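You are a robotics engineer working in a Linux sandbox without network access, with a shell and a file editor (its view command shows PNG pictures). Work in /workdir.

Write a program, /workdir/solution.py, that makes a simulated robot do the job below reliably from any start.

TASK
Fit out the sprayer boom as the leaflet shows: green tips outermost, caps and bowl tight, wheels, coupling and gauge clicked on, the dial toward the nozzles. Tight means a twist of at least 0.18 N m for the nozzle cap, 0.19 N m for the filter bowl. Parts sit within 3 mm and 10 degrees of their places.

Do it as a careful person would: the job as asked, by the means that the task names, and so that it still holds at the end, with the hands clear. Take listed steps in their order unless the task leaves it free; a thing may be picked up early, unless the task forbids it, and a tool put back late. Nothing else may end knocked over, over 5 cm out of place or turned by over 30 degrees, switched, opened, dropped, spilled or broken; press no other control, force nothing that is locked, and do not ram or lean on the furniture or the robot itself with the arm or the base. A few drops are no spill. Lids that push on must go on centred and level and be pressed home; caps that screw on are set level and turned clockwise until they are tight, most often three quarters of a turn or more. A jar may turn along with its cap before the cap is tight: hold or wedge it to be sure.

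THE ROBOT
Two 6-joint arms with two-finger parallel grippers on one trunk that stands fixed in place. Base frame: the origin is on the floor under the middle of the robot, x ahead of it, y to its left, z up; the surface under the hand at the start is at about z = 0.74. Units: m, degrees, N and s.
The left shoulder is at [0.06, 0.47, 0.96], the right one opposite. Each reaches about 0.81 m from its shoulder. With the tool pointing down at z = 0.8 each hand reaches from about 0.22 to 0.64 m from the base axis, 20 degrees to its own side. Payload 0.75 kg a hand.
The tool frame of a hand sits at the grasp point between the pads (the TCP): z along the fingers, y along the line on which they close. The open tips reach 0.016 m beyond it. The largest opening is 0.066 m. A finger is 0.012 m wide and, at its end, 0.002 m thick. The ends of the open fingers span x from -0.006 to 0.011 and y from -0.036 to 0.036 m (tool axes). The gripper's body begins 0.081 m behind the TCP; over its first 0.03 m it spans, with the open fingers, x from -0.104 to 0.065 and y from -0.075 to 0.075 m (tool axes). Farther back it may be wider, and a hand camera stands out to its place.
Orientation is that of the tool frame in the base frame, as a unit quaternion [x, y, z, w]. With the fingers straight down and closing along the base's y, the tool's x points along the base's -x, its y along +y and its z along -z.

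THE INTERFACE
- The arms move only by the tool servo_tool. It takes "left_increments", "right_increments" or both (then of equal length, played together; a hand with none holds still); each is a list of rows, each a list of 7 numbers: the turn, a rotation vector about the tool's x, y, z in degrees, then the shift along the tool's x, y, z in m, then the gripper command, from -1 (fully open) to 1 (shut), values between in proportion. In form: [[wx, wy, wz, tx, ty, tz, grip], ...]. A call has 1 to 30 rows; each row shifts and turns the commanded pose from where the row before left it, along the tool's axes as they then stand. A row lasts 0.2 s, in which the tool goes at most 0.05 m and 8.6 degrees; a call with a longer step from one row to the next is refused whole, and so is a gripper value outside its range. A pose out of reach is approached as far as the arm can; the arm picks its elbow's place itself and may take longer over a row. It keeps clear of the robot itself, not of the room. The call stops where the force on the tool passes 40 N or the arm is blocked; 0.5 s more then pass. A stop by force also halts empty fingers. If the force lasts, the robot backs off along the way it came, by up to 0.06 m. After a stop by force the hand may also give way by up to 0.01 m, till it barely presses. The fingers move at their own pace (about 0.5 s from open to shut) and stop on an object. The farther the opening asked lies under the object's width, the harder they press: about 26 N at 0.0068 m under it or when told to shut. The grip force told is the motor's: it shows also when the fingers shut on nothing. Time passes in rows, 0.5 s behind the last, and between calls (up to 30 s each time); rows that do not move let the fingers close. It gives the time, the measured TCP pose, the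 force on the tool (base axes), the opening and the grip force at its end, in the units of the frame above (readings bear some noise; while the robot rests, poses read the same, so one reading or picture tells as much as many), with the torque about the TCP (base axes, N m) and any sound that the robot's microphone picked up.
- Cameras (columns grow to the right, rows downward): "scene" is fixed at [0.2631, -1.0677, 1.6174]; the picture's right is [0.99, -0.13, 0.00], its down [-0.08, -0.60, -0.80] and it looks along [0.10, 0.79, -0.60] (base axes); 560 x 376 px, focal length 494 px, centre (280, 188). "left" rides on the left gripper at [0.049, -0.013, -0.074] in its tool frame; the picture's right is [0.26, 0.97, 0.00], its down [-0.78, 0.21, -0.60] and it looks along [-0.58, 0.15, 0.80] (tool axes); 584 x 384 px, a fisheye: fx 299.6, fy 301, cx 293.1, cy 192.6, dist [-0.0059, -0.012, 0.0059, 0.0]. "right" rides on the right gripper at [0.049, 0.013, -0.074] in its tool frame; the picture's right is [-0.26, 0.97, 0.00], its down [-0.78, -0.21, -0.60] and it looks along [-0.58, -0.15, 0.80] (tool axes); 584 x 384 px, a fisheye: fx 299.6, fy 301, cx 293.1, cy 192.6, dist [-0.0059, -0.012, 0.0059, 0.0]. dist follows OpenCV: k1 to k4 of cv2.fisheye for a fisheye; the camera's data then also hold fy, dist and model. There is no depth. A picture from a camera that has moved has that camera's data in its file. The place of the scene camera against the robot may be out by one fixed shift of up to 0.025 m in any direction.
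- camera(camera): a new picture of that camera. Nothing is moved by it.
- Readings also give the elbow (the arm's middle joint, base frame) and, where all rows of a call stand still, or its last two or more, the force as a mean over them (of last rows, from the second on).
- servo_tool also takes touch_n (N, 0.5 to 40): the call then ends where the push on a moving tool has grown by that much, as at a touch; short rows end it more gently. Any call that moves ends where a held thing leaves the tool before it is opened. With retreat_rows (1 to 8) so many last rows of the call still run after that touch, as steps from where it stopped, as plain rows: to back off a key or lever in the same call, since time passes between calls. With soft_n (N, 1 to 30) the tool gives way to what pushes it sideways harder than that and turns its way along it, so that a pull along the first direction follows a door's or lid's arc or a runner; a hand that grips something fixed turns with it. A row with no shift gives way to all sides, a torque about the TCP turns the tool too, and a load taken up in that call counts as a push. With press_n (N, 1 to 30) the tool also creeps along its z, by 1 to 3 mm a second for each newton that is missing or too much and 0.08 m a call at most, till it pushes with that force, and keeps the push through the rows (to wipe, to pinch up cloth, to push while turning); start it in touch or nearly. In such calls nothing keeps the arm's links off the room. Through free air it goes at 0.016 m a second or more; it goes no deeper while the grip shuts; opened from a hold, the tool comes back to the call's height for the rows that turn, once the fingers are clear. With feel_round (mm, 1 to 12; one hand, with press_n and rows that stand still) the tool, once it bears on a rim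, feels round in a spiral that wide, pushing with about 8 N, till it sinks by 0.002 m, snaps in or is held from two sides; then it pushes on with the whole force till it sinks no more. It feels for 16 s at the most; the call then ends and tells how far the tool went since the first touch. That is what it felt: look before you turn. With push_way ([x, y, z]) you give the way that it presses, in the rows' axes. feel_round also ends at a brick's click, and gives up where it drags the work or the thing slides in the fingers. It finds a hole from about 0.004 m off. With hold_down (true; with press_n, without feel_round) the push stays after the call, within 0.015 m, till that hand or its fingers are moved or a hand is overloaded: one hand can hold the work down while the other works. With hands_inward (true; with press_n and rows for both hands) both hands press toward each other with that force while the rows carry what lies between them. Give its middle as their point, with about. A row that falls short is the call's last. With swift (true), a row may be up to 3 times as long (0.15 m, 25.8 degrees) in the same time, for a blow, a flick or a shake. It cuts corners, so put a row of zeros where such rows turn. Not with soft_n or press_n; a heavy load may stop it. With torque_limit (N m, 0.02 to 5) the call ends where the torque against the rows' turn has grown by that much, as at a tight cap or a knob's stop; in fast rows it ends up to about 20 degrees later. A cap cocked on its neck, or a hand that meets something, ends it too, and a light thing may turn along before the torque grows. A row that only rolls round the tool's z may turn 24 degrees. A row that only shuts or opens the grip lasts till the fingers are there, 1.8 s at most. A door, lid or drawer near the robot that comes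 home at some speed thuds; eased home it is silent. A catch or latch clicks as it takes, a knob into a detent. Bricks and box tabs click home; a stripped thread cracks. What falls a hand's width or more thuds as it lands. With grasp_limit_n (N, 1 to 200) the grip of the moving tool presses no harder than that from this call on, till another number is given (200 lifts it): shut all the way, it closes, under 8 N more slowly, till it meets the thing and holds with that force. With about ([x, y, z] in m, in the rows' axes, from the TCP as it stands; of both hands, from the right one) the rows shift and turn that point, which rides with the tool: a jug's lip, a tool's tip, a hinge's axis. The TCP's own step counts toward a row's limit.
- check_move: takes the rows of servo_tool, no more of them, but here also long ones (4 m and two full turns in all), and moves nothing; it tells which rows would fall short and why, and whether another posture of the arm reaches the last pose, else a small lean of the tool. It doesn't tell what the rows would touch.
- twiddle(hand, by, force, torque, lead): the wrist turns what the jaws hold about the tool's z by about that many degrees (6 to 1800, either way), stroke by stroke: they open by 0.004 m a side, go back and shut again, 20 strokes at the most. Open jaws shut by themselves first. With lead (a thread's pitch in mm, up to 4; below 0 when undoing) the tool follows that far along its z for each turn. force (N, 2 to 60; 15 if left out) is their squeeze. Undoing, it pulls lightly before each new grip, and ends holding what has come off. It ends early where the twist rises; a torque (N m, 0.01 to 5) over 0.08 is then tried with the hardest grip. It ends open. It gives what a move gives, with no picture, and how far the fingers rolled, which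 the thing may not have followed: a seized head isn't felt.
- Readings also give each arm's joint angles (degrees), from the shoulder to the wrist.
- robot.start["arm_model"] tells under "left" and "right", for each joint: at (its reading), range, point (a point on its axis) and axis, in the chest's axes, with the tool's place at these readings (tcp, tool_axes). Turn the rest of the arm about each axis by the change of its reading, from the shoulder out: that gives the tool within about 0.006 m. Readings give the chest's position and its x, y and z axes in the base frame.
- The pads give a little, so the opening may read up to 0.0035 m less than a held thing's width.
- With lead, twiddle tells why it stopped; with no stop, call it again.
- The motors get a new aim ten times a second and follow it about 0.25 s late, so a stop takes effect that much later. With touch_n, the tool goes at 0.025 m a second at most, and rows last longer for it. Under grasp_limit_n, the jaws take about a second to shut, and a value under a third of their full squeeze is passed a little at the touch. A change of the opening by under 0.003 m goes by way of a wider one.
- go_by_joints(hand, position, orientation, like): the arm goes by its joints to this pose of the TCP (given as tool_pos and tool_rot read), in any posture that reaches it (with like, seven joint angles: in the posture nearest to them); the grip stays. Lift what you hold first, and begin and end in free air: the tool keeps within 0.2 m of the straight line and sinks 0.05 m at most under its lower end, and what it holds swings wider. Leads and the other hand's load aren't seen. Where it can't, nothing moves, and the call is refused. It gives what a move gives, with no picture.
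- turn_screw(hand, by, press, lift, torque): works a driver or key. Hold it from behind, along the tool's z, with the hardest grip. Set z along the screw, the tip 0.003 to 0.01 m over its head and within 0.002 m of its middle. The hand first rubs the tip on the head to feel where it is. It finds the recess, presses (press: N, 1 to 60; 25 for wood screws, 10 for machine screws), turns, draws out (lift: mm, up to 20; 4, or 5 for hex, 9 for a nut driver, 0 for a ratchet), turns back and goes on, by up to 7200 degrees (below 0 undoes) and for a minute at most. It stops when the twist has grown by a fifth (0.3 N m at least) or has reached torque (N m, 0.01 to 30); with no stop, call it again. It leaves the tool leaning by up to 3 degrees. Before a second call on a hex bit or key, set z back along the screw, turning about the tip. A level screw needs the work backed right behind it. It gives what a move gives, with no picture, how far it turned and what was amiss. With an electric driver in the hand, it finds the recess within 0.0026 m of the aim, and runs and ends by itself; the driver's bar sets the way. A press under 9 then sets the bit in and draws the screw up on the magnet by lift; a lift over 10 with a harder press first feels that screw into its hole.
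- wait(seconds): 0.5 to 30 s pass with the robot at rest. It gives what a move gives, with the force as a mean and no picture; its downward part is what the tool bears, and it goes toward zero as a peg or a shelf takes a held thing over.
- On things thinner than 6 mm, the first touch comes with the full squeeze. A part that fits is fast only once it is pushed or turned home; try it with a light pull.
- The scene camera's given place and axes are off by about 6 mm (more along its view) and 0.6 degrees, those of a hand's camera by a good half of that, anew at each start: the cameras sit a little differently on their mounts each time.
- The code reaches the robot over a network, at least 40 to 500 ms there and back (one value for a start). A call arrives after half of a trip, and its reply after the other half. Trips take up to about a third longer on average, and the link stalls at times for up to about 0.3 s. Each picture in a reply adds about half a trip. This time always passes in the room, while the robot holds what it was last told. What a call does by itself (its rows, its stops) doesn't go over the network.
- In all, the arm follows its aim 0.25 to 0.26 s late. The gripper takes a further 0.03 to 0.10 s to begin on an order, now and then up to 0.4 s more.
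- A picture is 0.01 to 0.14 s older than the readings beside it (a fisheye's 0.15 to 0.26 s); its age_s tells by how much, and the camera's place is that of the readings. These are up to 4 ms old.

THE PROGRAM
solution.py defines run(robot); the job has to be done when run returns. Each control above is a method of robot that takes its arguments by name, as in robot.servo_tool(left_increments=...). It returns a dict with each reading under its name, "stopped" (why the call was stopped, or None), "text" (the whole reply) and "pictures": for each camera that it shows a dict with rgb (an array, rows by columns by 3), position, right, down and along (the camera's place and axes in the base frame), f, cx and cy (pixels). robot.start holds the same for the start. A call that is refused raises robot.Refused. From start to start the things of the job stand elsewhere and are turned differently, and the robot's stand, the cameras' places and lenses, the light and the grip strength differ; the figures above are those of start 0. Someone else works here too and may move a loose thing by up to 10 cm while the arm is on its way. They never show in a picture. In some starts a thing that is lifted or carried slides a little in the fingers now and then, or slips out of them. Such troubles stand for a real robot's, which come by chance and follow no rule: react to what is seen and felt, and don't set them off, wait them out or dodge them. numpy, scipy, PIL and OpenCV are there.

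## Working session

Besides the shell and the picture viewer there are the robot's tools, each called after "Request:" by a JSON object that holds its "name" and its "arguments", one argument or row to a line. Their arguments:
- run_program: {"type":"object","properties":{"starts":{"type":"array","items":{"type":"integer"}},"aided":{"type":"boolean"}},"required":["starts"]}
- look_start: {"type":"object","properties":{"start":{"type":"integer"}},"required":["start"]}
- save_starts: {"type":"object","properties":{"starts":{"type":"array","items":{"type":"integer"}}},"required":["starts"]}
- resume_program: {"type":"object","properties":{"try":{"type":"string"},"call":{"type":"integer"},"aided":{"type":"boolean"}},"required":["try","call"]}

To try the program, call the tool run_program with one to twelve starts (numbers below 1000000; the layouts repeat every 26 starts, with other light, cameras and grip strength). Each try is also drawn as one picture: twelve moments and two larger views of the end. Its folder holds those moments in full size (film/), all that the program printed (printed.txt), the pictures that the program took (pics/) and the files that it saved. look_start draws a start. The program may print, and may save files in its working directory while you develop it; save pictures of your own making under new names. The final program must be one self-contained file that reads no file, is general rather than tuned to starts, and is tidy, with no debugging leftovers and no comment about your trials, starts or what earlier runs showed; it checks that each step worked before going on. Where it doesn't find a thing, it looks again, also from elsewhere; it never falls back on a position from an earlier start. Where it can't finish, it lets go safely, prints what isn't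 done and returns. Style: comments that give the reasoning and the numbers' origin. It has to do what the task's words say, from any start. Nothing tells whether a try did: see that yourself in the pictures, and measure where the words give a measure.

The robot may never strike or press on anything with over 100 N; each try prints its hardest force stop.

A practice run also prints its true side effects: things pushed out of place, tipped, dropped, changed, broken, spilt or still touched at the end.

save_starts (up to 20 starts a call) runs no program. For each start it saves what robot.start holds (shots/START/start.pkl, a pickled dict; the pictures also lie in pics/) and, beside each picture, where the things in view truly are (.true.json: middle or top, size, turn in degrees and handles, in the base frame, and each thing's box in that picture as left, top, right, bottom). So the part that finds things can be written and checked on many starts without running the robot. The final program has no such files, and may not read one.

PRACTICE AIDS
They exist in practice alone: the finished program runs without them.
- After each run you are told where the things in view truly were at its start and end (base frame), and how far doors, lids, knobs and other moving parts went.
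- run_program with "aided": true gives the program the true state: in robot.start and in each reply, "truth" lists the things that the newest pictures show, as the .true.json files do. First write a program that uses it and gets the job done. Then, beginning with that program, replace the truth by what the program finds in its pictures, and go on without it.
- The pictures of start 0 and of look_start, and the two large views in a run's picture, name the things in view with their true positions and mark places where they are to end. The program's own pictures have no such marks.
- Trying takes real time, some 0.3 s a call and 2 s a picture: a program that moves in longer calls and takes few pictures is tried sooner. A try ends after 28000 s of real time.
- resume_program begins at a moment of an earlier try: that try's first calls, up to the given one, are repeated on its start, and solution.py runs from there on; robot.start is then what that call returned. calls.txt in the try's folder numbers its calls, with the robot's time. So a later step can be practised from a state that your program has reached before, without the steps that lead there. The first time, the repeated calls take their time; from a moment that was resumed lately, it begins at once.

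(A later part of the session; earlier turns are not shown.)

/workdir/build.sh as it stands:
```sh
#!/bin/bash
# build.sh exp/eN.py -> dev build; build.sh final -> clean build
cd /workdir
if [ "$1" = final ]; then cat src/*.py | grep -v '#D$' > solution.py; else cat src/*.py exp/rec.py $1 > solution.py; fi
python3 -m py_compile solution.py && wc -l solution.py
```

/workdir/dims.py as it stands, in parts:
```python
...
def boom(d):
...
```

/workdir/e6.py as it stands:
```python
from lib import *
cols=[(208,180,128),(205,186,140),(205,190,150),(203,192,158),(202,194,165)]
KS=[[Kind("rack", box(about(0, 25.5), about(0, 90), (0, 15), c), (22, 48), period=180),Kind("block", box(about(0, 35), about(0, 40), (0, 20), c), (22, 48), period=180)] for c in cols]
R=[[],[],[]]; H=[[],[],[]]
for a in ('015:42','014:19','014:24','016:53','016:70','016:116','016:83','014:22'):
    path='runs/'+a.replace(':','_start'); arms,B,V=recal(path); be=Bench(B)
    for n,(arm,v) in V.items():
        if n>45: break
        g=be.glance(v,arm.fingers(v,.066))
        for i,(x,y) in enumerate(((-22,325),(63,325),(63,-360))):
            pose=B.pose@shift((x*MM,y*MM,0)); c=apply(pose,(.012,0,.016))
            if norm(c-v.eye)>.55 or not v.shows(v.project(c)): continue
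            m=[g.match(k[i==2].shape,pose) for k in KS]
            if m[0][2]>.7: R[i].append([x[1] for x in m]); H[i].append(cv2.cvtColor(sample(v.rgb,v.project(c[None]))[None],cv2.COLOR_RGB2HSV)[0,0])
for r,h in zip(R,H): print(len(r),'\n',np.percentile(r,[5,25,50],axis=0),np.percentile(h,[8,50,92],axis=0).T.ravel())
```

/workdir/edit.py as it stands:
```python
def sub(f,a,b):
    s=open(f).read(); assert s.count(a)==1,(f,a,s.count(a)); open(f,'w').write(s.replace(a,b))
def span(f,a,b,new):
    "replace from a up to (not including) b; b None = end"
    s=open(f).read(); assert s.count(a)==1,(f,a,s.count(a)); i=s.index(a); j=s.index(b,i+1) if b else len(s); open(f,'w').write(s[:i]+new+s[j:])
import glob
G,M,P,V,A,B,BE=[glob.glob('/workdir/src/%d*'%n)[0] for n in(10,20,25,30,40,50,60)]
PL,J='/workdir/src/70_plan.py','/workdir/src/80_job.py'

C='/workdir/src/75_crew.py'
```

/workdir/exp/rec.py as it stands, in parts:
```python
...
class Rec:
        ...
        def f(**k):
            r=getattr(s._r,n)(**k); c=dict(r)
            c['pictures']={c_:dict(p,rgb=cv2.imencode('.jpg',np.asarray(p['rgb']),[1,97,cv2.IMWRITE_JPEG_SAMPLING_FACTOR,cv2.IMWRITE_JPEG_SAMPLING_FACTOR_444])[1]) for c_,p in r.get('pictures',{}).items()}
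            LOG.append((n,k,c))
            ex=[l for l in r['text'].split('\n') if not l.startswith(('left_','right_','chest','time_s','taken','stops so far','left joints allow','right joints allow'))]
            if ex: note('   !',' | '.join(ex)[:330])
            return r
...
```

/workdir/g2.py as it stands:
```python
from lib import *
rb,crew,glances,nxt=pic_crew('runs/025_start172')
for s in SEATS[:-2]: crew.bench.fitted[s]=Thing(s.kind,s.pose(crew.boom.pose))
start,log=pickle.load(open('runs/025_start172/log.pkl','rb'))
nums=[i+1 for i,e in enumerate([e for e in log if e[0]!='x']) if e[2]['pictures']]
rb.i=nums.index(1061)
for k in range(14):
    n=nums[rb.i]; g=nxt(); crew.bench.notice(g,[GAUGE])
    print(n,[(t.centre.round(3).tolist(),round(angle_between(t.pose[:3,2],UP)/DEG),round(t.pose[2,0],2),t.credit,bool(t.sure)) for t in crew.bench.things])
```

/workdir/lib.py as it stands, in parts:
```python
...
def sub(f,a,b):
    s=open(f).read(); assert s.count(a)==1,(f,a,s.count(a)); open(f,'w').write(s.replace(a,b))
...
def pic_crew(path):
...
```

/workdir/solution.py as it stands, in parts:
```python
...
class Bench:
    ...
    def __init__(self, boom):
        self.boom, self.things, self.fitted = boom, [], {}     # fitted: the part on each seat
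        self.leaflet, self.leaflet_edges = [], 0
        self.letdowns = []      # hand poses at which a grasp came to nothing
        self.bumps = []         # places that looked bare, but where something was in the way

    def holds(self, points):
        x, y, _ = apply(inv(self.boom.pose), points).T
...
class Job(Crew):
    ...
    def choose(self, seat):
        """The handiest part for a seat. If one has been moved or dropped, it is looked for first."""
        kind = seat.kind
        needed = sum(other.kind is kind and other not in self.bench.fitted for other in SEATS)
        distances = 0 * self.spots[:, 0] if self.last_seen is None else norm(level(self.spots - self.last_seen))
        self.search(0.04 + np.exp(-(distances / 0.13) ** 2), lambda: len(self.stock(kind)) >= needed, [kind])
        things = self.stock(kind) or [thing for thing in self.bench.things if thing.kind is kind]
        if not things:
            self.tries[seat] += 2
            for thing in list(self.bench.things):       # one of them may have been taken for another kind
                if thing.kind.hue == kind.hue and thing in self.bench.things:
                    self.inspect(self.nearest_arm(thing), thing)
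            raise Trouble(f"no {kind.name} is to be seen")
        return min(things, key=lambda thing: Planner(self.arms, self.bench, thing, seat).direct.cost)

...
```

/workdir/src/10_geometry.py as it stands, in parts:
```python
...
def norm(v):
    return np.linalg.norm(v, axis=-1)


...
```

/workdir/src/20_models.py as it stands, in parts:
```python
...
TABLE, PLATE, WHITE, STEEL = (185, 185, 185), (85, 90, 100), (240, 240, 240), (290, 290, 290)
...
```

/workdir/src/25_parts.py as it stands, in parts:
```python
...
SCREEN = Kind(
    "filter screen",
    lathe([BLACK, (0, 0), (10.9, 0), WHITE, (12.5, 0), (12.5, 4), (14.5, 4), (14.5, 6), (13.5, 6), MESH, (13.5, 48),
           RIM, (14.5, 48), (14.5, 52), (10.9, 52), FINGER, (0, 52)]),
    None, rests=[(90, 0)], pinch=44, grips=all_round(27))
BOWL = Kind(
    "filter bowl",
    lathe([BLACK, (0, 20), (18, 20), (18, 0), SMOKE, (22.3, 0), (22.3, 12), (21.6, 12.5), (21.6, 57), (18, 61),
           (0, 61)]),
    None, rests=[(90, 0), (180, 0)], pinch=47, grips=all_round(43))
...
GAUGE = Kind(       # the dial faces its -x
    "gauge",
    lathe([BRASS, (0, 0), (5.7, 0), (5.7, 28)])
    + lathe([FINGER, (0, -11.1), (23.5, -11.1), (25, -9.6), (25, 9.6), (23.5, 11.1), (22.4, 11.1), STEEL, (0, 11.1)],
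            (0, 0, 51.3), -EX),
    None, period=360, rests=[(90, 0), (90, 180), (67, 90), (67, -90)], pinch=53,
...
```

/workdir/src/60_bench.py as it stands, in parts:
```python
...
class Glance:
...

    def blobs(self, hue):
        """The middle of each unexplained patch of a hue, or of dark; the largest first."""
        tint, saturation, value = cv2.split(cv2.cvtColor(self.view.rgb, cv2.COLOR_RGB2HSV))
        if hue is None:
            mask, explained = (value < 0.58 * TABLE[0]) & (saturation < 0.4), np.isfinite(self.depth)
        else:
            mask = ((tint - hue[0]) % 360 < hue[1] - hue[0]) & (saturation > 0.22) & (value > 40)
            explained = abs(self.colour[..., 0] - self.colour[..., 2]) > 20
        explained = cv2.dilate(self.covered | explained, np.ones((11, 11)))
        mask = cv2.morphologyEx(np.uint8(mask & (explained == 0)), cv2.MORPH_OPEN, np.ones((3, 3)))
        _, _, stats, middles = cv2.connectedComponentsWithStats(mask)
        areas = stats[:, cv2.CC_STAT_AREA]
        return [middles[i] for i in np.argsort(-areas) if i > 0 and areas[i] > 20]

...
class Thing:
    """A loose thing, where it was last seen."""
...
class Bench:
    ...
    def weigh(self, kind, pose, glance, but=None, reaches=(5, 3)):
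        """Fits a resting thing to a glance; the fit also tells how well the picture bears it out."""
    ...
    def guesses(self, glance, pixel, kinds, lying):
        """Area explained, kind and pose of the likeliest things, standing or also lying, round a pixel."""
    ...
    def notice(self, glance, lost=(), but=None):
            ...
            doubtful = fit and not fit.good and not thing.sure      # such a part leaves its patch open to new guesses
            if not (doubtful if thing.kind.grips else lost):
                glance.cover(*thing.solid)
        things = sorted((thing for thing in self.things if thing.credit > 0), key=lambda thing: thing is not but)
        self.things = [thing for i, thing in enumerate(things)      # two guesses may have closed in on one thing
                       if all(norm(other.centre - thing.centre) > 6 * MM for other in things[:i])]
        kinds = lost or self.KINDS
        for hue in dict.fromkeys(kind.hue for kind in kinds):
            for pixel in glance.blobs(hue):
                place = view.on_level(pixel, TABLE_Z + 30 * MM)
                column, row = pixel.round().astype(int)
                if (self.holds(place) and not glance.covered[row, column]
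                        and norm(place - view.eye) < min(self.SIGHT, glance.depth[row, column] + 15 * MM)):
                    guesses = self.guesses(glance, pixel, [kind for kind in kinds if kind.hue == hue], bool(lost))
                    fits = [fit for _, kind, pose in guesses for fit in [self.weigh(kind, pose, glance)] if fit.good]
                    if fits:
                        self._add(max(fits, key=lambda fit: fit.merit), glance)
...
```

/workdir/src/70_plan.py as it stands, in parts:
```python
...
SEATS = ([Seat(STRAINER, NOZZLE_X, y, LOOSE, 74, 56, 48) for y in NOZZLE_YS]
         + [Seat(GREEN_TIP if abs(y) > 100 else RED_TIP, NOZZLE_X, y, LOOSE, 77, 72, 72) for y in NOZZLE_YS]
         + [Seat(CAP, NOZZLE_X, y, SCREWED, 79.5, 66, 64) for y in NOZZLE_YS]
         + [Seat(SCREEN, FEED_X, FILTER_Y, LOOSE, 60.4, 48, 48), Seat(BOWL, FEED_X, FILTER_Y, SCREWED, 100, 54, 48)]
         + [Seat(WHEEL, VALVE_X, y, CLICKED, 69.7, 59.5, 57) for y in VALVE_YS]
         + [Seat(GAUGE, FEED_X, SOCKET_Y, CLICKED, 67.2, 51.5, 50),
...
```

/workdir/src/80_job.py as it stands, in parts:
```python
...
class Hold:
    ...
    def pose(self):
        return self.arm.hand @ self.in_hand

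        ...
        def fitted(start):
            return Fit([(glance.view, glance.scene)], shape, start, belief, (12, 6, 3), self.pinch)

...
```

```bash
cd /workdir && export OMP_NUM_THREADS=1 && python3 - <<'EOF'
from edit import *
sub(BE,'''    def blobs(self, hue):
        """The middle of each unexplained patch of a hue, or of dark; the largest first."""
''','''    def blobs(self, hue, on_plate):
        """The middle of each unexplained patch of a hue, or of dark; the largest first.

        on_plate: dark things may also lie on the boom's dark plate, which they are unlike by 0.55, and shade by 0.2.
        """
''')
sub(BE,'''            mask, explained = (value < 0.58 * TABLE[0]) & (saturation < 0.4), np.isfinite(self.depth)
''','''            plate = (self.colour == PLATE).all(-1) & on_plate
            mask = np.where(plate, self.strange > 0.4, value < 0.58 * TABLE[0]) & (saturation < 0.4)
            explained = np.isfinite(self.depth) & ~plate
''')
sub(BE,'glance.blobs(hue):','glance.blobs(hue, bool(lost)):')
EOF
./build.sh exp/e6.py; sed -i 's/notice(g,\[GAUGE\])/notice(g,[GAUGE])/' g2.py; timeout 400 python3 g2.py 2>&1 | sed 's/np.float[0-9]*//g'| tail -14 | cut -c1-220 &
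cat > g5.py <<'EOF'
from lib import *
for path in ['runs/025_start160','runs/025_start168','runs/025_start194','runs/024_start53']:
    rb,crew,glances,nxt=pic_crew(path); N=len(rb.fs); nb=0; found=[]
    # late pictures, with what is fitted by then
    for s in SEATS[:-1]: crew.bench.fitted[s]=Thing(s.kind,s.pose(crew.boom.pose))
    for rng in (range(N-9,N),range(0,26)):
        for i in rng:
            rb.i=i; g=nxt(); a=g.blobs(None,False)
            for px in g.blobs(None,True):
                if all(norm(px-b)>3 for b in a):
                    nb+=1
                    fs=[crew.bench.weigh(k,p,g) for kk in (GAUGE,SCREEN,BOWL) for _,k,p in crew.bench.guesses(g,px,[kk],True)]
                    found+=[(i,f.kind.name,f.pose[:3,3].round(2).tolist()) for f in fs if f.good][:1]
        crew.bench.fitted={}
    print(path,'extra blobs',nb,'phantoms',found)
EOF
timeout 500 python3 g5.py 2>&1 | tail | cut -c1-400; wait
```

```text
2404 solution.py
1061 [([0.484, -0.106, 0.77], 69, (0.0), 1, False)]
1063 [([0.484, -0.106, 0.77], 69, (0.0), 1, False)]
1065 []
1067 []
1069 []
1071 [([0.484, -0.105, 0.769], 68, (-0.0), 1, False)]
1074 [([0.483, -0.104, 0.768], 69, (-0.02), 2, True)]
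1077 [([0.483, -0.104, 0.768], 69, (-0.02), 2, True)]
1079 [([0.483, -0.104, 0.768], 69, (-0.02), 2, True)]
1081 [([0.483, -0.104, 0.768], 69, (-0.02), 2, True)]
1084 [([0.483, -0.104, 0.768], 69, (-0.02), 2, True)]
1087 [([0.483, -0.104, 0.768], 69, (-0.02), 1, False)]
1089 [([0.483, -0.104, 0.768], 69, (-0.02), 1, False)]
1093 [([0.483, -0.104, 0.768], 69, (-0.02), 1, False)]
runs/025_start160 extra blobs 122 phantoms [(171, 'gauge', [0.4, -0.06, 0.76]), (174, 'gauge', [0.4, 0.12, 0.75])]
runs/025_start168 extra blobs 112 phantoms [(243, 'gauge', [0.4, -0.06, 0.76])]
runs/025_start194 extra blobs 77 phantoms [(187, 'gauge', [0.4, -0.06, 0.76]), (16, 'filter screen', [0.49, -0.27, 0.76])]
runs/024_start53 extra blobs 100 phantoms []
```

```bash
cd /workdir && export OMP_NUM_THREADS=1 && python3 - <<'EOF'
from edit import *
sub(BE,'glance.blobs(hue, bool(lost)):','glance.blobs(hue, not self.elusive.isdisjoint(lost)):')
sub(BE,'''        self.bumps = []         # places that looked bare, but where something was in the way
''','''        self.bumps = []         # places that looked bare, but where something was in the way
        self.elusive = set()    # kinds that a search has missed; only they are worth the false finds on the plate
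''')
sub(J,'''            self.tries[seat] += 2
''','''            self.tries[seat] += 2 * (kind in self.bench.elusive)
            self.bench.elusive.add(kind)
''')
EOF
./build.sh final; python3 lint.py; awk 'length>120' solution.py | wc -l; grep -n -i -E "note\(|keep\(|true\(|traceback|pickle|open\(|import |start [0-9]|trial|earlier run|#D" solution.py | cut -c1-140; cp -r src bak/src_027; cp solution.py bak/solution_027.py
```

```text
2340 solution.py
unknown attrs ['Refused', '_replace', 'as_matrix', 'as_rotvec', 'camera', 'cost', 'default_rng', 'end', 'equations', 'from_matrix', 'from_quat', 'from_rotvec', 'normal', 'servo_tool', 'simplices', 'x']
unused []
0
15:import collections
16:import contextlib
17:import copy
18:import functools
19:import itertools
20:import re
22:import cv2
23:import numpy as np
24:from scipy.optimize import least_squares
25:from scipy.spatial import ConvexHull
26:from scipy.spatial.transform import Rotation
```

```bash
cd /workdir && head -30 solution.py; grep -n -E "#|\"\"\"" solution.py | grep -i -E "\b(start|starts|run|runs|tried|tries|measured|observed|practice|seen in|found that)\b" | cut -c1-200
```

```text
"""Fits out the sprayer boom: strainers, tips, caps, screen, bowl, wheels, gauge, coupling, in the leaflet's order.

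The parts leave about a millimetre of play, while the arms' readings are out by several millimetres and degrees.
So everything is measured with the hand cameras, by fitting solid models of the things to edges in the pictures:

- The boom, seen in varied postures, gives its own place and the errors of each arm (Boom, Crew.calibrate).
- The loose things are found and kept track of, and each is looked at again just before it is gripped (Bench).
- Grasps are chosen against a height map. A part that no one grasp can take to its seat is set down on the way,
  to change hands or to be stood up (Planner).
- A held part is measured in the fingers before it is set on, as it may have slid (Hold).
- A seat counts as done once a picture shows its part at home and, where they apply, the twist has been felt or
  the catch heard. If not, the step is tried again (Job).
"""

import collections
import contextlib
import copy
import functools
import itertools
import re

import cv2
import numpy as np
from scipy.optimize import least_squares
from scipy.spatial import ConvexHull
from scipy.spatial.transform import Rotation

MM = 1e-3
DEG = np.pi / 180
EX, EY, UP = np.eye(3)
242:# Sizes are in mm, measured on the parts. Colours are those of a top face in a
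1557:        # The most turn that it can take: the threads run half a turn and three turns, and may take a turn to catch.
1973:    TRIES = 7       # for a seat; a part that is moved or slips costs one or two
2310:        """Takes the seats in the leaflet's order, and tries each until it is seen to be done.
```

Request:
{"name": "run_program", "arguments": {
  "starts": [837504,801026,196067,806283,27047,817147,459260,763723,358009,974502,224,311],
  "aided": false
}}

```text
start 837504: the program ran to its end; ended at 2353 s after 1034 calls; force stops 0; side effects: none; picture: runs/027_start837504/film.png
truly, at the start (base frame, m): nozzle strainer middle [0.638, 0.204, 0.754], turned 4.0 degrees; green spray tip middle [0.277, -0.023, 0.751], turned -162.0 degrees; nozzle strainer middle [0.409, 0.314, 0.754], turned -49.0 degrees; red spray tip middle [0.486, 0.121, 0.748], turned 107.0 degrees; nozzle strainer middle [0.706, 0.246, 0.754], turned -157.0 degrees; red spray tip middle [0.622, 0.136, 0.751], turned 70.0 degrees; nozzle strainer middle [0.64, -0.029, 0.754], turned 75.0 degrees; green spray tip middle [0.586, -0.037, 0.751], turned 87.0 degrees; filter screen middle [0.584, -0.348, 0.766], turned 58.0 degrees; nozzle cap middle [0.285, 0.229, 0.749], turned 116.0 degrees; nozzle cap middle [0.308, 0.331, 0.749], turned 115.0 degrees; nozzle cap middle [0.31, -0.208, 0.749], turned -102.0 degrees; nozzle cap middle [0.488, 0.356, 0.749], turned 3.0 degrees; filter bowl middle [0.439, -0.561, 0.77], turned 149.0 degrees; valve wheel middle [0.346, -0.051, 0.75], turned -122.0 degrees; valve wheel middle [0.335, -0.332, 0.75], turned -36.0 degrees
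truly, at the end (base frame, m): green spray tip middle [0.435, 0.02, 0.823], turned -60.0 degrees; red spray tip middle [0.435, -0.18, 0.823], turned -4.0 degrees; red spray tip middle [0.435, -0.08, 0.823], turned 60.0 degrees; green spray tip middle [0.435, -0.279, 0.823], turned -4.0 degrees; filter screen middle [0.519, -0.089, 0.814], turned -11.0 degrees; nozzle cap middle [0.435, -0.18, 0.813], turned -88.0 degrees; nozzle cap middle [0.435, -0.28, 0.813], turned 99.0 degrees; nozzle cap middle [0.435, -0.08, 0.813], turned 28.0 degrees; nozzle cap middle [0.435, 0.02, 0.813], turned 81.0 degrees; filter bowl middle [0.519, -0.088, 0.819], turned -93.0 degrees; valve wheel middle [0.478, -0.03, 0.809], turned -180.0 degrees; valve wheel middle [0.478, -0.23, 0.809], turned -155.0 degrees; pressure gauge middle [0.519, -0.162, 0.829], turned -91.0 degrees; hose coupling middle [0.519, 0.035, 0.815], turned -109.0 degrees; gauge block middle [0.535, -0.49, 0.75], turned -90.0 degrees
Setback: the strainer at 50 mm along the boom does not go on.
Setback: the right hand has met something.
Setback: the left arm was stopped on its way.
Setback: the pictures disagree on how the red tip rests.
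The boom is fitted out.

start 801026: the program ran to its end; ended at 66 s after 24 calls; force stops 0; side effects: none; picture: runs/027_start801026/film.png
truly, at the start (base frame, m): nozzle strainer middle [0.638, 0.204, 0.754], turned 4.0 degrees; green spray tip middle [0.277, -0.023, 0.751], turned -162.0 degrees; nozzle strainer middle [0.409, 0.314, 0.754], turned -49.0 degrees; red spray tip middle [0.486, 0.121, 0.748], turned 107.0 degrees; nozzle strainer middle [0.706, 0.246, 0.754], turned -157.0 degrees; red spray tip middle [0.622, 0.136, 0.751], turned 70.0 degrees; nozzle strainer middle [0.64, -0.029, 0.754], turned 75.0 degrees; green spray tip middle [0.586, -0.037, 0.751], turned 87.0 degrees; filter screen middle [0.584, -0.348, 0.766], turned 58.0 degrees; nozzle cap middle [0.285, 0.229, 0.749], turned 116.0 degrees; nozzle cap middle [0.308, 0.331, 0.749], turned 115.0 degrees; nozzle cap middle [0.31, -0.208, 0.749], turned -102.0 degrees; nozzle cap middle [0.488, 0.356, 0.749], turned 3.0 degrees; filter bowl middle [0.439, -0.561, 0.77], turned 149.0 degrees; valve wheel middle [0.346, -0.051, 0.75], turned -122.0 degrees; valve wheel middle [0.335, -0.332, 0.75], turned -36.0 degrees
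truly, at the end (base frame, m): nozzle strainer middle [0.638, 0.204, 0.754], turned 4.0 degrees; green spray tip middle [0.277, -0.023, 0.751], turned -162.0 degrees; nozzle strainer middle [0.409, 0.314, 0.754], turned -49.0 degrees; red spray tip middle [0.486, 0.121, 0.748], turned 107.0 degrees; nozzle strainer middle [0.706, 0.246, 0.754], turned -157.0 degrees; red spray tip middle [0.622, 0.136, 0.751], turned 70.0 degrees; nozzle strainer middle [0.64, -0.029, 0.754], turned 75.0 degrees; green spray tip middle [0.586, -0.037, 0.751], turned 87.0 degrees; filter screen middle [0.584, -0.348, 0.766], turned 58.0 degrees; nozzle cap middle [0.285, 0.229, 0.749], turned 116.0 degrees; nozzle cap middle [0.308, 0.331, 0.749], turned 115.0 degrees; nozzle cap middle [0.31, -0.208, 0.749], turned -102.0 degrees; nozzle cap middle [0.488, 0.356, 0.749], turned 3.0 degrees; filter bowl middle [0.439, -0.561, 0.77], turned 149.0 degrees; valve wheel middle [0.346, -0.051, 0.75], turned -122.0 degrees; valve wheel middle [0.335, -0.332, 0.75], turned -36.0 degrees
Cannot go on: the left camera does not find the boom.
Not done: strainer at 150 mm along the boom; strainer at 50 mm along the boom; strainer at -50 mm along the boom; strainer at -150 mm along the boom; green tip at 150 mm along the boom; red tip at 50 mm along the boom; red tip at -50 mm along the boom; green tip at -150 mm along the boom; cap at 150 mm along the boom; cap at 50 mm along the boom; cap at -50 mm along the boom; cap at -150 mm along the boom; filter screen at 42 mm along the boom; filter bowl at 42 mm along the boom; valve wheel at 100 mm along the boom; valve wheel at -100 mm along the boom; gauge at -32 mm along the boom; coupling at 165 mm along the boom.

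start 196067: the program ran to its end; ended at 2033 s after 980 calls; force stops 0; side effects: none; picture: runs/027_start196067/film.png
truly, at the start (base frame, m): nozzle strainer middle [0.332, 0.248, 0.754], turned -83.0 degrees; green spray tip middle [0.499, -0.071, 0.761], turned -109.0 degrees; nozzle strainer middle [0.618, 0.125, 0.754], turned 45.0 degrees; red spray tip middle [0.416, 0.136, 0.748], turned -121.0 degrees; red spray tip middle [0.606, -0.025, 0.751], turned -60.0 degrees; nozzle strainer middle [0.336, -0.034, 0.754], turned 23.0 degrees; green spray tip middle [0.624, 0.046, 0.751], turned -176.0 degrees; filter screen middle [0.615, -0.236, 0.766], turned 88.0 degrees; nozzle cap middle [0.342, 0.296, 0.749], turned -172.0 degrees; nozzle cap middle [0.375, 0.151, 0.749], turned -84.0 degrees; nozzle cap middle [0.679, 0.144, 0.749], turned 91.0 degrees; nozzle cap middle [0.295, 0.145, 0.749], turned 133.0 degrees; filter bowl middle [0.366, -0.359, 0.77], turned 80.0 degrees; valve wheel middle [0.316, -0.11, 0.75], turned 111.0 degrees; valve wheel middle [0.622, -0.185, 0.75], turned 66.0 degrees; pressure gauge middle [0.435, -0.468, 0.778], turned -8.0 degrees
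truly, at the end (base frame, m): red spray tip middle [0.435, -0.03, 0.823], turned -171.0 degrees; red spray tip middle [0.435, -0.131, 0.823], turned -5.0 degrees; green spray tip middle [0.435, -0.23, 0.823], turned -173.0 degrees; nozzle cap middle [0.435, 0.07, 0.813], turned -125.0 degrees; nozzle cap middle [0.435, -0.13, 0.813], turned 152.0 degrees; nozzle cap middle [0.435, -0.23, 0.813], turned -76.0 degrees; nozzle cap middle [0.435, -0.03, 0.813], turned 148.0 degrees; filter bowl middle [0.519, -0.038, 0.819], turned 41.0 degrees; valve wheel middle [0.478, 0.02, 0.809], turned 133.0 degrees; valve wheel middle [0.478, -0.18, 0.809], turned 41.0 degrees; pressure gauge middle [0.519, -0.112, 0.829], turned -90.0 degrees; hose coupling middle [0.519, 0.085, 0.815], turned -169.0 degrees; gauge block middle [0.535, -0.44, 0.75], turned -90.0 degrees
The boom is fitted out.

start 806283: the program ran to its end; ended at 2006 s after 873 calls; force stops 0; side effects: none; picture: runs/027_start806283/film.png
truly, at the start (base frame, m): nozzle strainer middle [0.325, 0.39, 0.754], turned -120.0 degrees; green spray tip middle [0.332, 0.332, 0.751], turned -152.0 degrees; nozzle strainer middle [0.61, 0.201, 0.754], turned -117.0 degrees; red spray tip middle [0.378, 0.216, 0.751], turned 89.0 degrees; nozzle strainer middle [0.34, 0.107, 0.754], turned 74.0 degrees; red spray tip middle [0.301, 0.063, 0.751], turned -65.0 degrees; nozzle strainer middle [0.479, 0.461, 0.754], turned -171.0 degrees; green spray tip middle [0.382, 0.094, 0.751], turned 81.0 degrees; filter screen middle [0.48, -0.301, 0.766], turned 41.0 degrees; nozzle cap middle [0.332, 0.196, 0.749], turned -85.0 degrees; nozzle cap middle [0.324, 0.282, 0.749], turned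 -161.0 degrees; nozzle cap middle [0.611, 0.099, 0.749], turned -164.0 degrees; nozzle cap middle [0.333, -0.014, 0.749], turned 31.0 degrees; filter bowl middle [0.424, -0.489, 0.77], turned -22.0 degrees; valve wheel middle [0.344, -0.21, 0.75], turned 14.0 degrees; valve wheel middle [0.678, -0.192, 0.75], turned 117.0 degrees
truly, at the end (base frame, m): green spray tip middle [0.436, 0.12, 0.823], turned -104.0 degrees; red spray tip middle [0.436, -0.08, 0.823], turned 135.0 degrees; green spray tip middle [0.435, -0.18, 0.823], turned 46.0 degrees; nozzle cap middle [0.435, 0.12, 0.813], turned 85.0 degrees; nozzle cap middle [0.435, -0.08, 0.813], turned 115.0 degrees; nozzle cap middle [0.435, -0.18, 0.813], turned 100.0 degrees; nozzle cap middle [0.435, 0.02, 0.813], turned -101.0 degrees; filter bowl middle [0.519, 0.012, 0.819], turned 86.0 degrees; valve wheel middle [0.478, 0.07, 0.809], turned -62.0 degrees; valve wheel middle [0.478, -0.13, 0.809], turned -143.0 degrees; pressure gauge middle [0.519, -0.062, 0.829], turned -90.0 degrees; hose coupling middle [0.519, 0.135, 0.815], turned -139.0 degrees; gauge block middle [0.535, -0.39, 0.75], turned -90.0 degrees; tip block middle [0.45, 0.295, 0.747], turned -90.0 degrees
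Setback: the coupling is not where it was thought to be.
The boom is fitted out.

start 27047: the program ran to its end; ended at 1576 s after 716 calls; force stops 0; side effects: none; picture: runs/027_start27047/film.png
truly, at the start (base frame, m): nozzle strainer middle [0.542, 0.273, 0.754], turned -115.0 degrees; green spray tip middle [0.551, 0.227, 0.751], turned 171.0 degrees; nozzle strainer middle [0.346, 0.393, 0.754], turned -125.0 degrees; red spray tip middle [0.541, 0.51, 0.751], turned 92.0 degrees; nozzle strainer middle [0.549, 0.159, 0.754], turned 144.0 degrees; red spray tip middle [0.321, 0.678, 0.751], turned -76.0 degrees; nozzle strainer middle [0.272, 0.588, 0.754], turned 56.0 degrees; green spray tip middle [0.664, 0.439, 0.751], turned 114.0 degrees; filter screen middle [0.602, 0.172, 0.766], turned -75.0 degrees; nozzle cap middle [0.288, 0.381, 0.749], turned -176.0 degrees; nozzle cap middle [0.266, 0.191, 0.749], turned 7.0 degrees; nozzle cap middle [0.6, 0.288, 0.749], turned 109.0 degrees; nozzle cap middle [0.275, 0.301, 0.749], turned -102.0 degrees; filter bowl middle [0.286, 0.07, 0.77], turned -178.0 degrees; valve wheel middle [0.614, -0.024, 0.75], turned 71.0 degrees; valve wheel middle [0.308, -0.085, 0.75], turned 149.0 degrees
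truly, at the end (base frame, m): green spray tip middle [0.385, 0.32, 0.823], turned 100.0 degrees; red spray tip middle [0.384, 0.12, 0.823], turned 180.0 degrees; red spray tip middle [0.384, 0.22, 0.823], turned -32.0 degrees; green spray tip middle [0.384, 0.02, 0.823], turned 116.0 degrees; nozzle cap middle [0.385, 0.02, 0.813], turned -128.0 degrees; nozzle cap middle [0.385, 0.32, 0.813], turned -134.0 degrees; nozzle cap middle [0.385, 0.22, 0.813], turned -69.0 degrees; nozzle cap middle [0.385, 0.12, 0.813], turned 7.0 degrees; filter bowl middle [0.469, 0.212, 0.819], turned 143.0 degrees; valve wheel middle [0.428, 0.07, 0.809], turned 71.0 degrees; valve wheel middle [0.428, 0.27, 0.809], turned -145.0 degrees; pressure gauge middle [0.469, 0.138, 0.829], turned -90.0 degrees; hose coupling middle [0.469, 0.335, 0.815], turned -112.0 degrees; tip block middle [0.4, 0.495, 0.747], turned -90.0 degrees; strainer block middle [0.485, 0.495, 0.748], turned -90.0 degrees
Setback: the filter screen is not where it was thought to be.
The boom is fitted out.

start 817147: the program ran to its end; ended at 1602 s after 778 calls; force stops 0; side effects: none; picture: runs/027_start817147/film.png
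truly, at the start (base frame, m): nozzle strainer middle [0.367, 0.29, 0.754], turned 44.0 degrees; green spray tip middle [0.282, 0.36, 0.751], turned 70.0 degrees; nozzle strainer middle [0.631, 0.436, 0.754], turned 146.0 degrees; red spray tip middle [0.31, 0.483, 0.751], turned 40.0 degrees; nozzle strainer middle [0.622, 0.142, 0.754], turned -129.0 degrees; red spray tip middle [0.449, 0.588, 0.751], turned 58.0 degrees; nozzle strainer middle [0.586, 0.33, 0.754], turned 165.0 degrees; green spray tip middle [0.354, 0.188, 0.751], turned 96.0 degrees; filter screen middle [0.67, -0.23, 0.766], turned 133.0 degrees; nozzle cap middle [0.354, 0.36, 0.749], turned 145.0 degrees; nozzle cap middle [0.694, 0.473, 0.749], turned -117.0 degrees; nozzle cap middle [0.301, 0.225, 0.749], turned -94.0 degrees; nozzle cap middle [0.626, 0.218, 0.749], turned -47.0 degrees; filter bowl middle [0.397, -0.291, 0.77], turned -91.0 degrees; valve wheel middle [0.588, -0.083, 0.75], turned -15.0 degrees; valve wheel middle [0.312, 0.119, 0.75], turned 152.0 degrees
truly, at the end (base frame, m): green spray tip middle [0.435, -0.029, 0.823], turned -43.0 degrees; green spray tip middle [0.435, 0.27, 0.823], turned -122.0 degrees; nozzle cap middle [0.435, 0.17, 0.813], turned -110.0 degrees; nozzle cap middle [0.435, -0.03, 0.813], turned -16.0 degrees; nozzle cap middle [0.435, 0.27, 0.813], turned 110.0 degrees; nozzle cap middle [0.435, 0.07, 0.813], turned 70.0 degrees; filter bowl middle [0.519, 0.162, 0.819], turned -122.0 degrees; valve wheel middle [0.478, 0.02, 0.809], turned 0.0 degrees; valve wheel middle [0.478, 0.22, 0.809], turned 24.0 degrees; pressure gauge middle [0.519, 0.088, 0.829], turned -90.0 degrees; hose coupling middle [0.519, 0.285, 0.815], turned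 15.0 degrees; tip block middle [0.45, 0.445, 0.747], turned -90.0 degrees; strainer block middle [0.535, 0.445, 0.748], turned -90.0 degrees
The boom is fitted out.

start 459260: the program ran to its end; ended at 2641 s after 1080 calls; force stops 0; side effects: none; picture: runs/027_start459260/film.png
truly, at the start (base frame, m): nozzle strainer middle [0.323, 0.412, 0.754], turned 17.0 degrees; green spray tip middle [0.631, 0.157, 0.751], turned -149.0 degrees; nozzle strainer middle [0.362, 0.115, 0.754], turned 89.0 degrees; red spray tip middle [0.319, 0.451, 0.751], turned 176.0 degrees; nozzle strainer middle [0.631, 0.357, 0.754], turned -32.0 degrees; red spray tip middle [0.28, 0.218, 0.751], turned -16.0 degrees; nozzle strainer middle [0.488, 0.599, 0.754], turned -77.0 degrees; green spray tip middle [0.395, 0.596, 0.751], turned 168.0 degrees; filter screen middle [0.318, -0.196, 0.766], turned 93.0 degrees; nozzle cap middle [0.288, 0.521, 0.749], turned 3.0 degrees; nozzle cap middle [0.644, 0.54, 0.749], turned 34.0 degrees; nozzle cap middle [0.342, 0.307, 0.749], turned -131.0 degrees; nozzle cap middle [0.616, 0.24, 0.749], turned -168.0 degrees; filter bowl middle [0.65, -0.244, 0.77], turned -57.0 degrees; valve wheel middle [0.297, -0.003, 0.75], turned 67.0 degrees; valve wheel middle [0.617, 0.061, 0.75], turned 146.0 degrees
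truly, at the end (base frame, m): green spray tip middle [0.435, -0.03, 0.823], turned -169.0 degrees; red spray tip middle [0.435, 0.07, 0.823], turned -114.0 degrees; red spray tip middle [0.435, 0.17, 0.823], turned -41.0 degrees; nozzle cap middle [0.435, 0.07, 0.813], turned -169.0 degrees; nozzle cap middle [0.435, 0.27, 0.813], turned 121.0 degrees; nozzle cap middle [0.435, -0.03, 0.813], turned 75.0 degrees; nozzle cap middle [0.435, 0.17, 0.813], turned 56.0 degrees; filter bowl middle [0.519, 0.162, 0.819], turned -95.0 degrees; valve wheel middle [0.478, 0.22, 0.809], turned 37.0 degrees; valve wheel middle [0.478, 0.02, 0.809], turned -167.0 degrees; pressure gauge middle [0.519, 0.088, 0.829], turned -90.0 degrees; hose coupling middle [0.519, 0.285, 0.815], turned -115.0 degrees; tip block middle [0.45, 0.445, 0.747], turned -90.0 degrees; strainer block middle [0.535, 0.445, 0.748], turned -90.0 degrees
Setback: the cap is not where it was thought to be.
Setback: the cap is not where it was thought to be.
Setback: the cap is not where it was thought to be.
Setback: the cap is not where it was thought to be.
Setback: the cap is not where it was thought to be.
The boom is fitted out.

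start 763723: the program ran to its end; ended at 1550 s after 786 calls; force stops 0; side effects: none; picture: runs/027_start763723/film.png
truly, at the start (base frame, m): nozzle strainer middle [0.611, 0.2, 0.754], turned 38.0 degrees; green spray tip middle [0.553, 0.209, 0.751], turned -159.0 degrees; nozzle strainer middle [0.524, 0.077, 0.754], turned 50.0 degrees; red spray tip middle [0.547, 0.294, 0.751], turned -81.0 degrees; nozzle strainer middle [0.452, 0.308, 0.754], turned -96.0 degrees; red spray tip middle [0.437, 0.045, 0.761], turned 170.0 degrees; nozzle strainer middle [0.547, 0.156, 0.754], turned -25.0 degrees; green spray tip middle [0.437, 0.088, 0.761], turned -23.0 degrees; filter screen middle [0.382, -0.341, 0.766], turned -73.0 degrees; nozzle cap middle [0.268, 0.32, 0.749], turned -99.0 degrees; nozzle cap middle [0.56, 0.358, 0.749], turned -153.0 degrees; nozzle cap middle [0.312, 0.059, 0.749], turned 137.0 degrees; nozzle cap middle [0.334, 0.501, 0.749], turned -130.0 degrees; filter bowl middle [0.424, -0.187, 0.77], turned -3.0 degrees; valve wheel middle [0.314, -0.012, 0.75], turned 119.0 degrees; valve wheel middle [0.287, -0.167, 0.75], turned 145.0 degrees
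truly, at the end (base frame, m): green spray tip middle [0.385, 0.22, 0.823], turned -71.0 degrees; red spray tip middle [0.385, 0.12, 0.823], turned -157.0 degrees; red spray tip middle [0.385, 0.02, 0.823], turned 171.0 degrees; green spray tip middle [0.385, -0.08, 0.823], turned -116.0 degrees; nozzle cap middle [0.385, -0.08, 0.813], turned 149.0 degrees; nozzle cap middle [0.385, 0.22, 0.813], turned 20.0 degrees; nozzle cap middle [0.385, 0.12, 0.813], turned -136.0 degrees; nozzle cap middle [0.385, 0.02, 0.813], turned -89.0 degrees; filter bowl middle [0.469, 0.112, 0.819], turned -68.0 degrees; valve wheel middle [0.428, 0.17, 0.809], turned 84.0 degrees; valve wheel middle [0.428, -0.03, 0.809], turned -169.0 degrees; pressure gauge middle [0.469, 0.038, 0.829], turned -91.0 degrees; hose coupling middle [0.469, 0.235, 0.815], turned -82.0 degrees; tip block middle [0.4, 0.395, 0.747], turned -90.0 degrees; strainer block middle [0.485, 0.395, 0.748], turned -90.0 degrees; gauge block middle [0.485, -0.29, 0.75], turned -90.0 degrees
The boom is fitted out.

start 358009: the program ran to its end; ended at 2085 s after 895 calls; force stops 0; side effects: none; picture: runs/027_start358009/film.png
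truly, at the start (base frame, m): nozzle strainer middle [0.302, 0.438, 0.754], turned -33.0 degrees; green spray tip middle [0.375, 0.192, 0.751], turned 144.0 degrees; nozzle strainer middle [0.475, 0.438, 0.754], turned -72.0 degrees; red spray tip middle [0.325, 0.172, 0.751], turned -159.0 degrees; nozzle strainer middle [0.304, 0.011, 0.754], turned 21.0 degrees; red spray tip middle [0.525, 0.376, 0.751], turned 150.0 degrees; nozzle strainer middle [0.313, -0.068, 0.754], turned 95.0 degrees; green spray tip middle [0.705, 0.14, 0.751], turned 26.0 degrees; filter screen middle [0.314, -0.423, 0.766], turned 83.0 degrees; nozzle cap middle [0.357, 0.327, 0.749], turned 141.0 degrees; nozzle cap middle [0.332, 0.257, 0.749], turned 35.0 degrees; nozzle cap middle [0.344, 0.113, 0.749], turned 105.0 degrees; nozzle cap middle [0.616, 0.159, 0.749], turned -6.0 degrees; filter bowl middle [0.341, -0.279, 0.77], turned -127.0 degrees; valve wheel middle [0.315, -0.146, 0.75], turned -179.0 degrees; valve wheel middle [0.384, -0.17, 0.75], turned -18.0 degrees
truly, at the end (base frame, m): red spray tip middle [0.435, -0.03, 0.823], turned 149.0 degrees; red spray tip middle [0.435, -0.13, 0.823], turned 149.0 degrees; green spray tip middle [0.434, -0.23, 0.823], turned -29.0 degrees; nozzle cap middle [0.435, -0.13, 0.813], turned -79.0 degrees; nozzle cap middle [0.435, 0.07, 0.813], turned -125.0 degrees; nozzle cap middle [0.435, -0.03, 0.813], turned -101.0 degrees; nozzle cap middle [0.435, -0.23, 0.813], turned -76.0 degrees; filter bowl middle [0.519, -0.038, 0.819], turned -56.0 degrees; valve wheel middle [0.478, 0.02, 0.809], turned -144.0 degrees; valve wheel middle [0.478, -0.18, 0.809], turned -24.0 degrees; pressure gauge middle [0.519, -0.112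, 0.829], turned -91.0 degrees; hose coupling middle [0.519, 0.085, 0.815], turned 25.0 degrees; gauge block middle [0.535, -0.44, 0.75], turned -90.0 degrees; tip block middle [0.45, 0.245, 0.747], turned -90.0 degrees
The boom is fitted out.

start 974502: the program ran to its end; ended at 1691 s after 864 calls; force stops 0; side effects: none; picture: runs/027_start974502/film.png
truly, at the start (base frame, m): nozzle strainer middle [0.323, 0.412, 0.754], turned 17.0 degrees; green spray tip middle [0.631, 0.157, 0.751], turned -149.0 degrees; nozzle strainer middle [0.362, 0.115, 0.754], turned 89.0 degrees; red spray tip middle [0.319, 0.451, 0.751], turned 176.0 degrees; nozzle strainer middle [0.631, 0.357, 0.754], turned -32.0 degrees; red spray tip middle [0.28, 0.218, 0.751], turned -16.0 degrees; nozzle strainer middle [0.488, 0.599, 0.754], turned -77.0 degrees; green spray tip middle [0.395, 0.596, 0.751], turned 168.0 degrees; filter screen middle [0.318, -0.196, 0.766], turned 93.0 degrees; nozzle cap middle [0.288, 0.521, 0.749], turned 3.0 degrees; nozzle cap middle [0.644, 0.54, 0.749], turned 34.0 degrees; nozzle cap middle [0.342, 0.307, 0.749], turned -131.0 degrees; nozzle cap middle [0.616, 0.24, 0.749], turned -168.0 degrees; filter bowl middle [0.65, -0.244, 0.77], turned -57.0 degrees; valve wheel middle [0.297, -0.003, 0.75], turned 67.0 degrees; valve wheel middle [0.617, 0.061, 0.75], turned 146.0 degrees
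truly, at the end (base frame, m): green spray tip middle [0.435, -0.03, 0.823], turned -174.0 degrees; red spray tip middle [0.436, 0.17, 0.823], turned -16.0 degrees; green spray tip middle [0.435, 0.271, 0.823], turned 163.0 degrees; nozzle cap middle [0.435, -0.03, 0.813], turned -29.0 degrees; nozzle cap middle [0.435, 0.17, 0.813], turned 85.0 degrees; nozzle cap middle [0.435, 0.27, 0.813], turned -95.0 degrees; nozzle cap middle [0.435, 0.07, 0.813], turned -39.0 degrees; filter bowl middle [0.519, 0.162, 0.819], turned -92.0 degrees; valve wheel middle [0.478, 0.02, 0.809], turned 96.0 degrees; pressure gauge middle [0.519, 0.088, 0.829], turned -90.0 degrees; hose coupling middle [0.519, 0.285, 0.815], turned -103.0 degrees; tip block middle [0.45, 0.445, 0.747], turned -90.0 degrees; strainer block middle [0.535, 0.445, 0.748], turned -90.0 degrees
Setback: the gauge is not where it was thought to be.
Setback: the gauge is not where it was thought to be.
The boom is fitted out.

start 224: the program ran to its end; ended at 1915 s after 915 calls; force stops 0; side effects: none; picture: runs/027_start224/film.png
truly, at the start (base frame, m): nozzle strainer middle [0.661, 0.155, 0.754], turned 93.0 degrees; green spray tip middle [0.6, 0.148, 0.751], turned -61.0 degrees; nozzle strainer middle [0.32, 0.135, 0.754], turned -90.0 degrees; red spray tip middle [0.472, -0.005, 0.761], turned -25.0 degrees; nozzle strainer middle [0.339, 0.215, 0.754], turned 178.0 degrees; red spray tip middle [0.538, 0.423, 0.751], turned 93.0 degrees; nozzle strainer middle [0.56, 0.08, 0.754], turned 21.0 degrees; green spray tip middle [0.39, 0.224, 0.751], turned -22.0 degrees; filter screen middle [0.337, -0.446, 0.766], turned 164.0 degrees; nozzle cap middle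 [0.489, 0.384, 0.749], turned -63.0 degrees; nozzle cap middle [0.371, 0.306, 0.749], turned -159.0 degrees; nozzle cap middle [0.319, 0.054, 0.749], turned -180.0 degrees; nozzle cap middle [0.339, -0.157, 0.749], turned 66.0 degrees; filter bowl middle [0.444, -0.387, 0.77], turned -1.0 degrees; valve wheel middle [0.607, -0.056, 0.75], turned 109.0 degrees; valve wheel middle [0.616, -0.183, 0.75], turned -84.0 degrees
truly, at the end (base frame, m): green spray tip middle [0.435, -0.23, 0.823], turned -69.0 degrees; red spray tip middle [0.436, -0.03, 0.823], turned 48.0 degrees; red spray tip middle [0.436, -0.13, 0.823], turned 76.0 degrees; nozzle cap middle [0.435, -0.23, 0.813], turned 26.0 degrees; nozzle cap middle [0.435, -0.13, 0.813], turned -28.0 degrees; nozzle cap middle [0.435, 0.07, 0.813], turned -55.0 degrees; nozzle cap middle [0.435, -0.03, 0.813], turned -159.0 degrees; filter bowl middle [0.519, -0.038, 0.819], turned 101.0 degrees; valve wheel middle [0.478, -0.18, 0.809], turned -12.0 degrees; valve wheel middle [0.478, 0.02, 0.809], turned -71.0 degrees; pressure gauge middle [0.519, -0.112, 0.829], turned -90.0 degrees; hose coupling middle [0.519, 0.085, 0.815], turned 146.0 degrees; gauge block middle [0.535, -0.44, 0.75], turned -90.0 degrees; tip block middle [0.45, 0.245, 0.747], turned -90.0 degrees
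Setback: the strainer is not where it was thought to be.
The boom is fitted out.

start 311: the program ran to its end; ended at 1712 s after 808 calls; force stops 0; side effects: none; picture: runs/027_start311/film.png
truly, at the start (base frame, m): nozzle strainer middle [0.611, 0.2, 0.754], turned 38.0 degrees; green spray tip middle [0.553, 0.208, 0.751], turned -159.0 degrees; nozzle strainer middle [0.525, 0.076, 0.754], turned 50.0 degrees; red spray tip middle [0.547, 0.294, 0.751], turned -81.0 degrees; nozzle strainer middle [0.452, 0.308, 0.754], turned -96.0 degrees; red spray tip middle [0.437, 0.045, 0.761], turned 170.0 degrees; nozzle strainer middle [0.547, 0.156, 0.754], turned -25.0 degrees; green spray tip middle [0.437, 0.088, 0.761], turned -23.0 degrees; filter screen middle [0.382, -0.342, 0.766], turned -73.0 degrees; nozzle cap middle [0.269, 0.32, 0.749], turned -99.0 degrees; nozzle cap middle [0.561, 0.358, 0.749], turned -153.0 degrees; nozzle cap middle [0.312, 0.059, 0.749], turned 137.0 degrees; nozzle cap middle [0.334, 0.5, 0.749], turned -130.0 degrees; filter bowl middle [0.424, -0.187, 0.77], turned -3.0 degrees; valve wheel middle [0.314, -0.012, 0.75], turned 119.0 degrees; valve wheel middle [0.287, -0.167, 0.75], turned 145.0 degrees
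truly, at the end (base frame, m): green spray tip middle [0.385, 0.22, 0.823], turned -106.0 degrees; red spray tip middle [0.385, 0.12, 0.823], turned -150.0 degrees; red spray tip middle [0.385, 0.02, 0.823], turned 178.0 degrees; green spray tip middle [0.385, -0.08, 0.823], turned -121.0 degrees; nozzle cap middle [0.385, -0.08, 0.813], turned 138.0 degrees; nozzle cap middle [0.385, 0.22, 0.813], turned -79.0 degrees; nozzle cap middle [0.385, 0.12, 0.813], turned -149.0 degrees; nozzle cap middle [0.385, 0.02, 0.813], turned -88.0 degrees; filter bowl middle [0.469, 0.112, 0.819], turned -94.0 degrees; valve wheel middle [0.428, 0.17, 0.809], turned 84.0 degrees; valve wheel middle [0.428, -0.03, 0.809], turned 35.0 degrees; pressure gauge middle [0.469, 0.038, 0.829], turned -90.0 degrees; hose coupling middle [0.469, 0.235, 0.815], turned -85.0 degrees; tip block middle [0.4, 0.395, 0.747], turned -90.0 degrees; strainer block middle [0.485, 0.395, 0.748], turned -90.0 degrees; gauge block middle [0.485, -0.29, 0.75], turned -90.0 degrees
The boom is fitted out.
```

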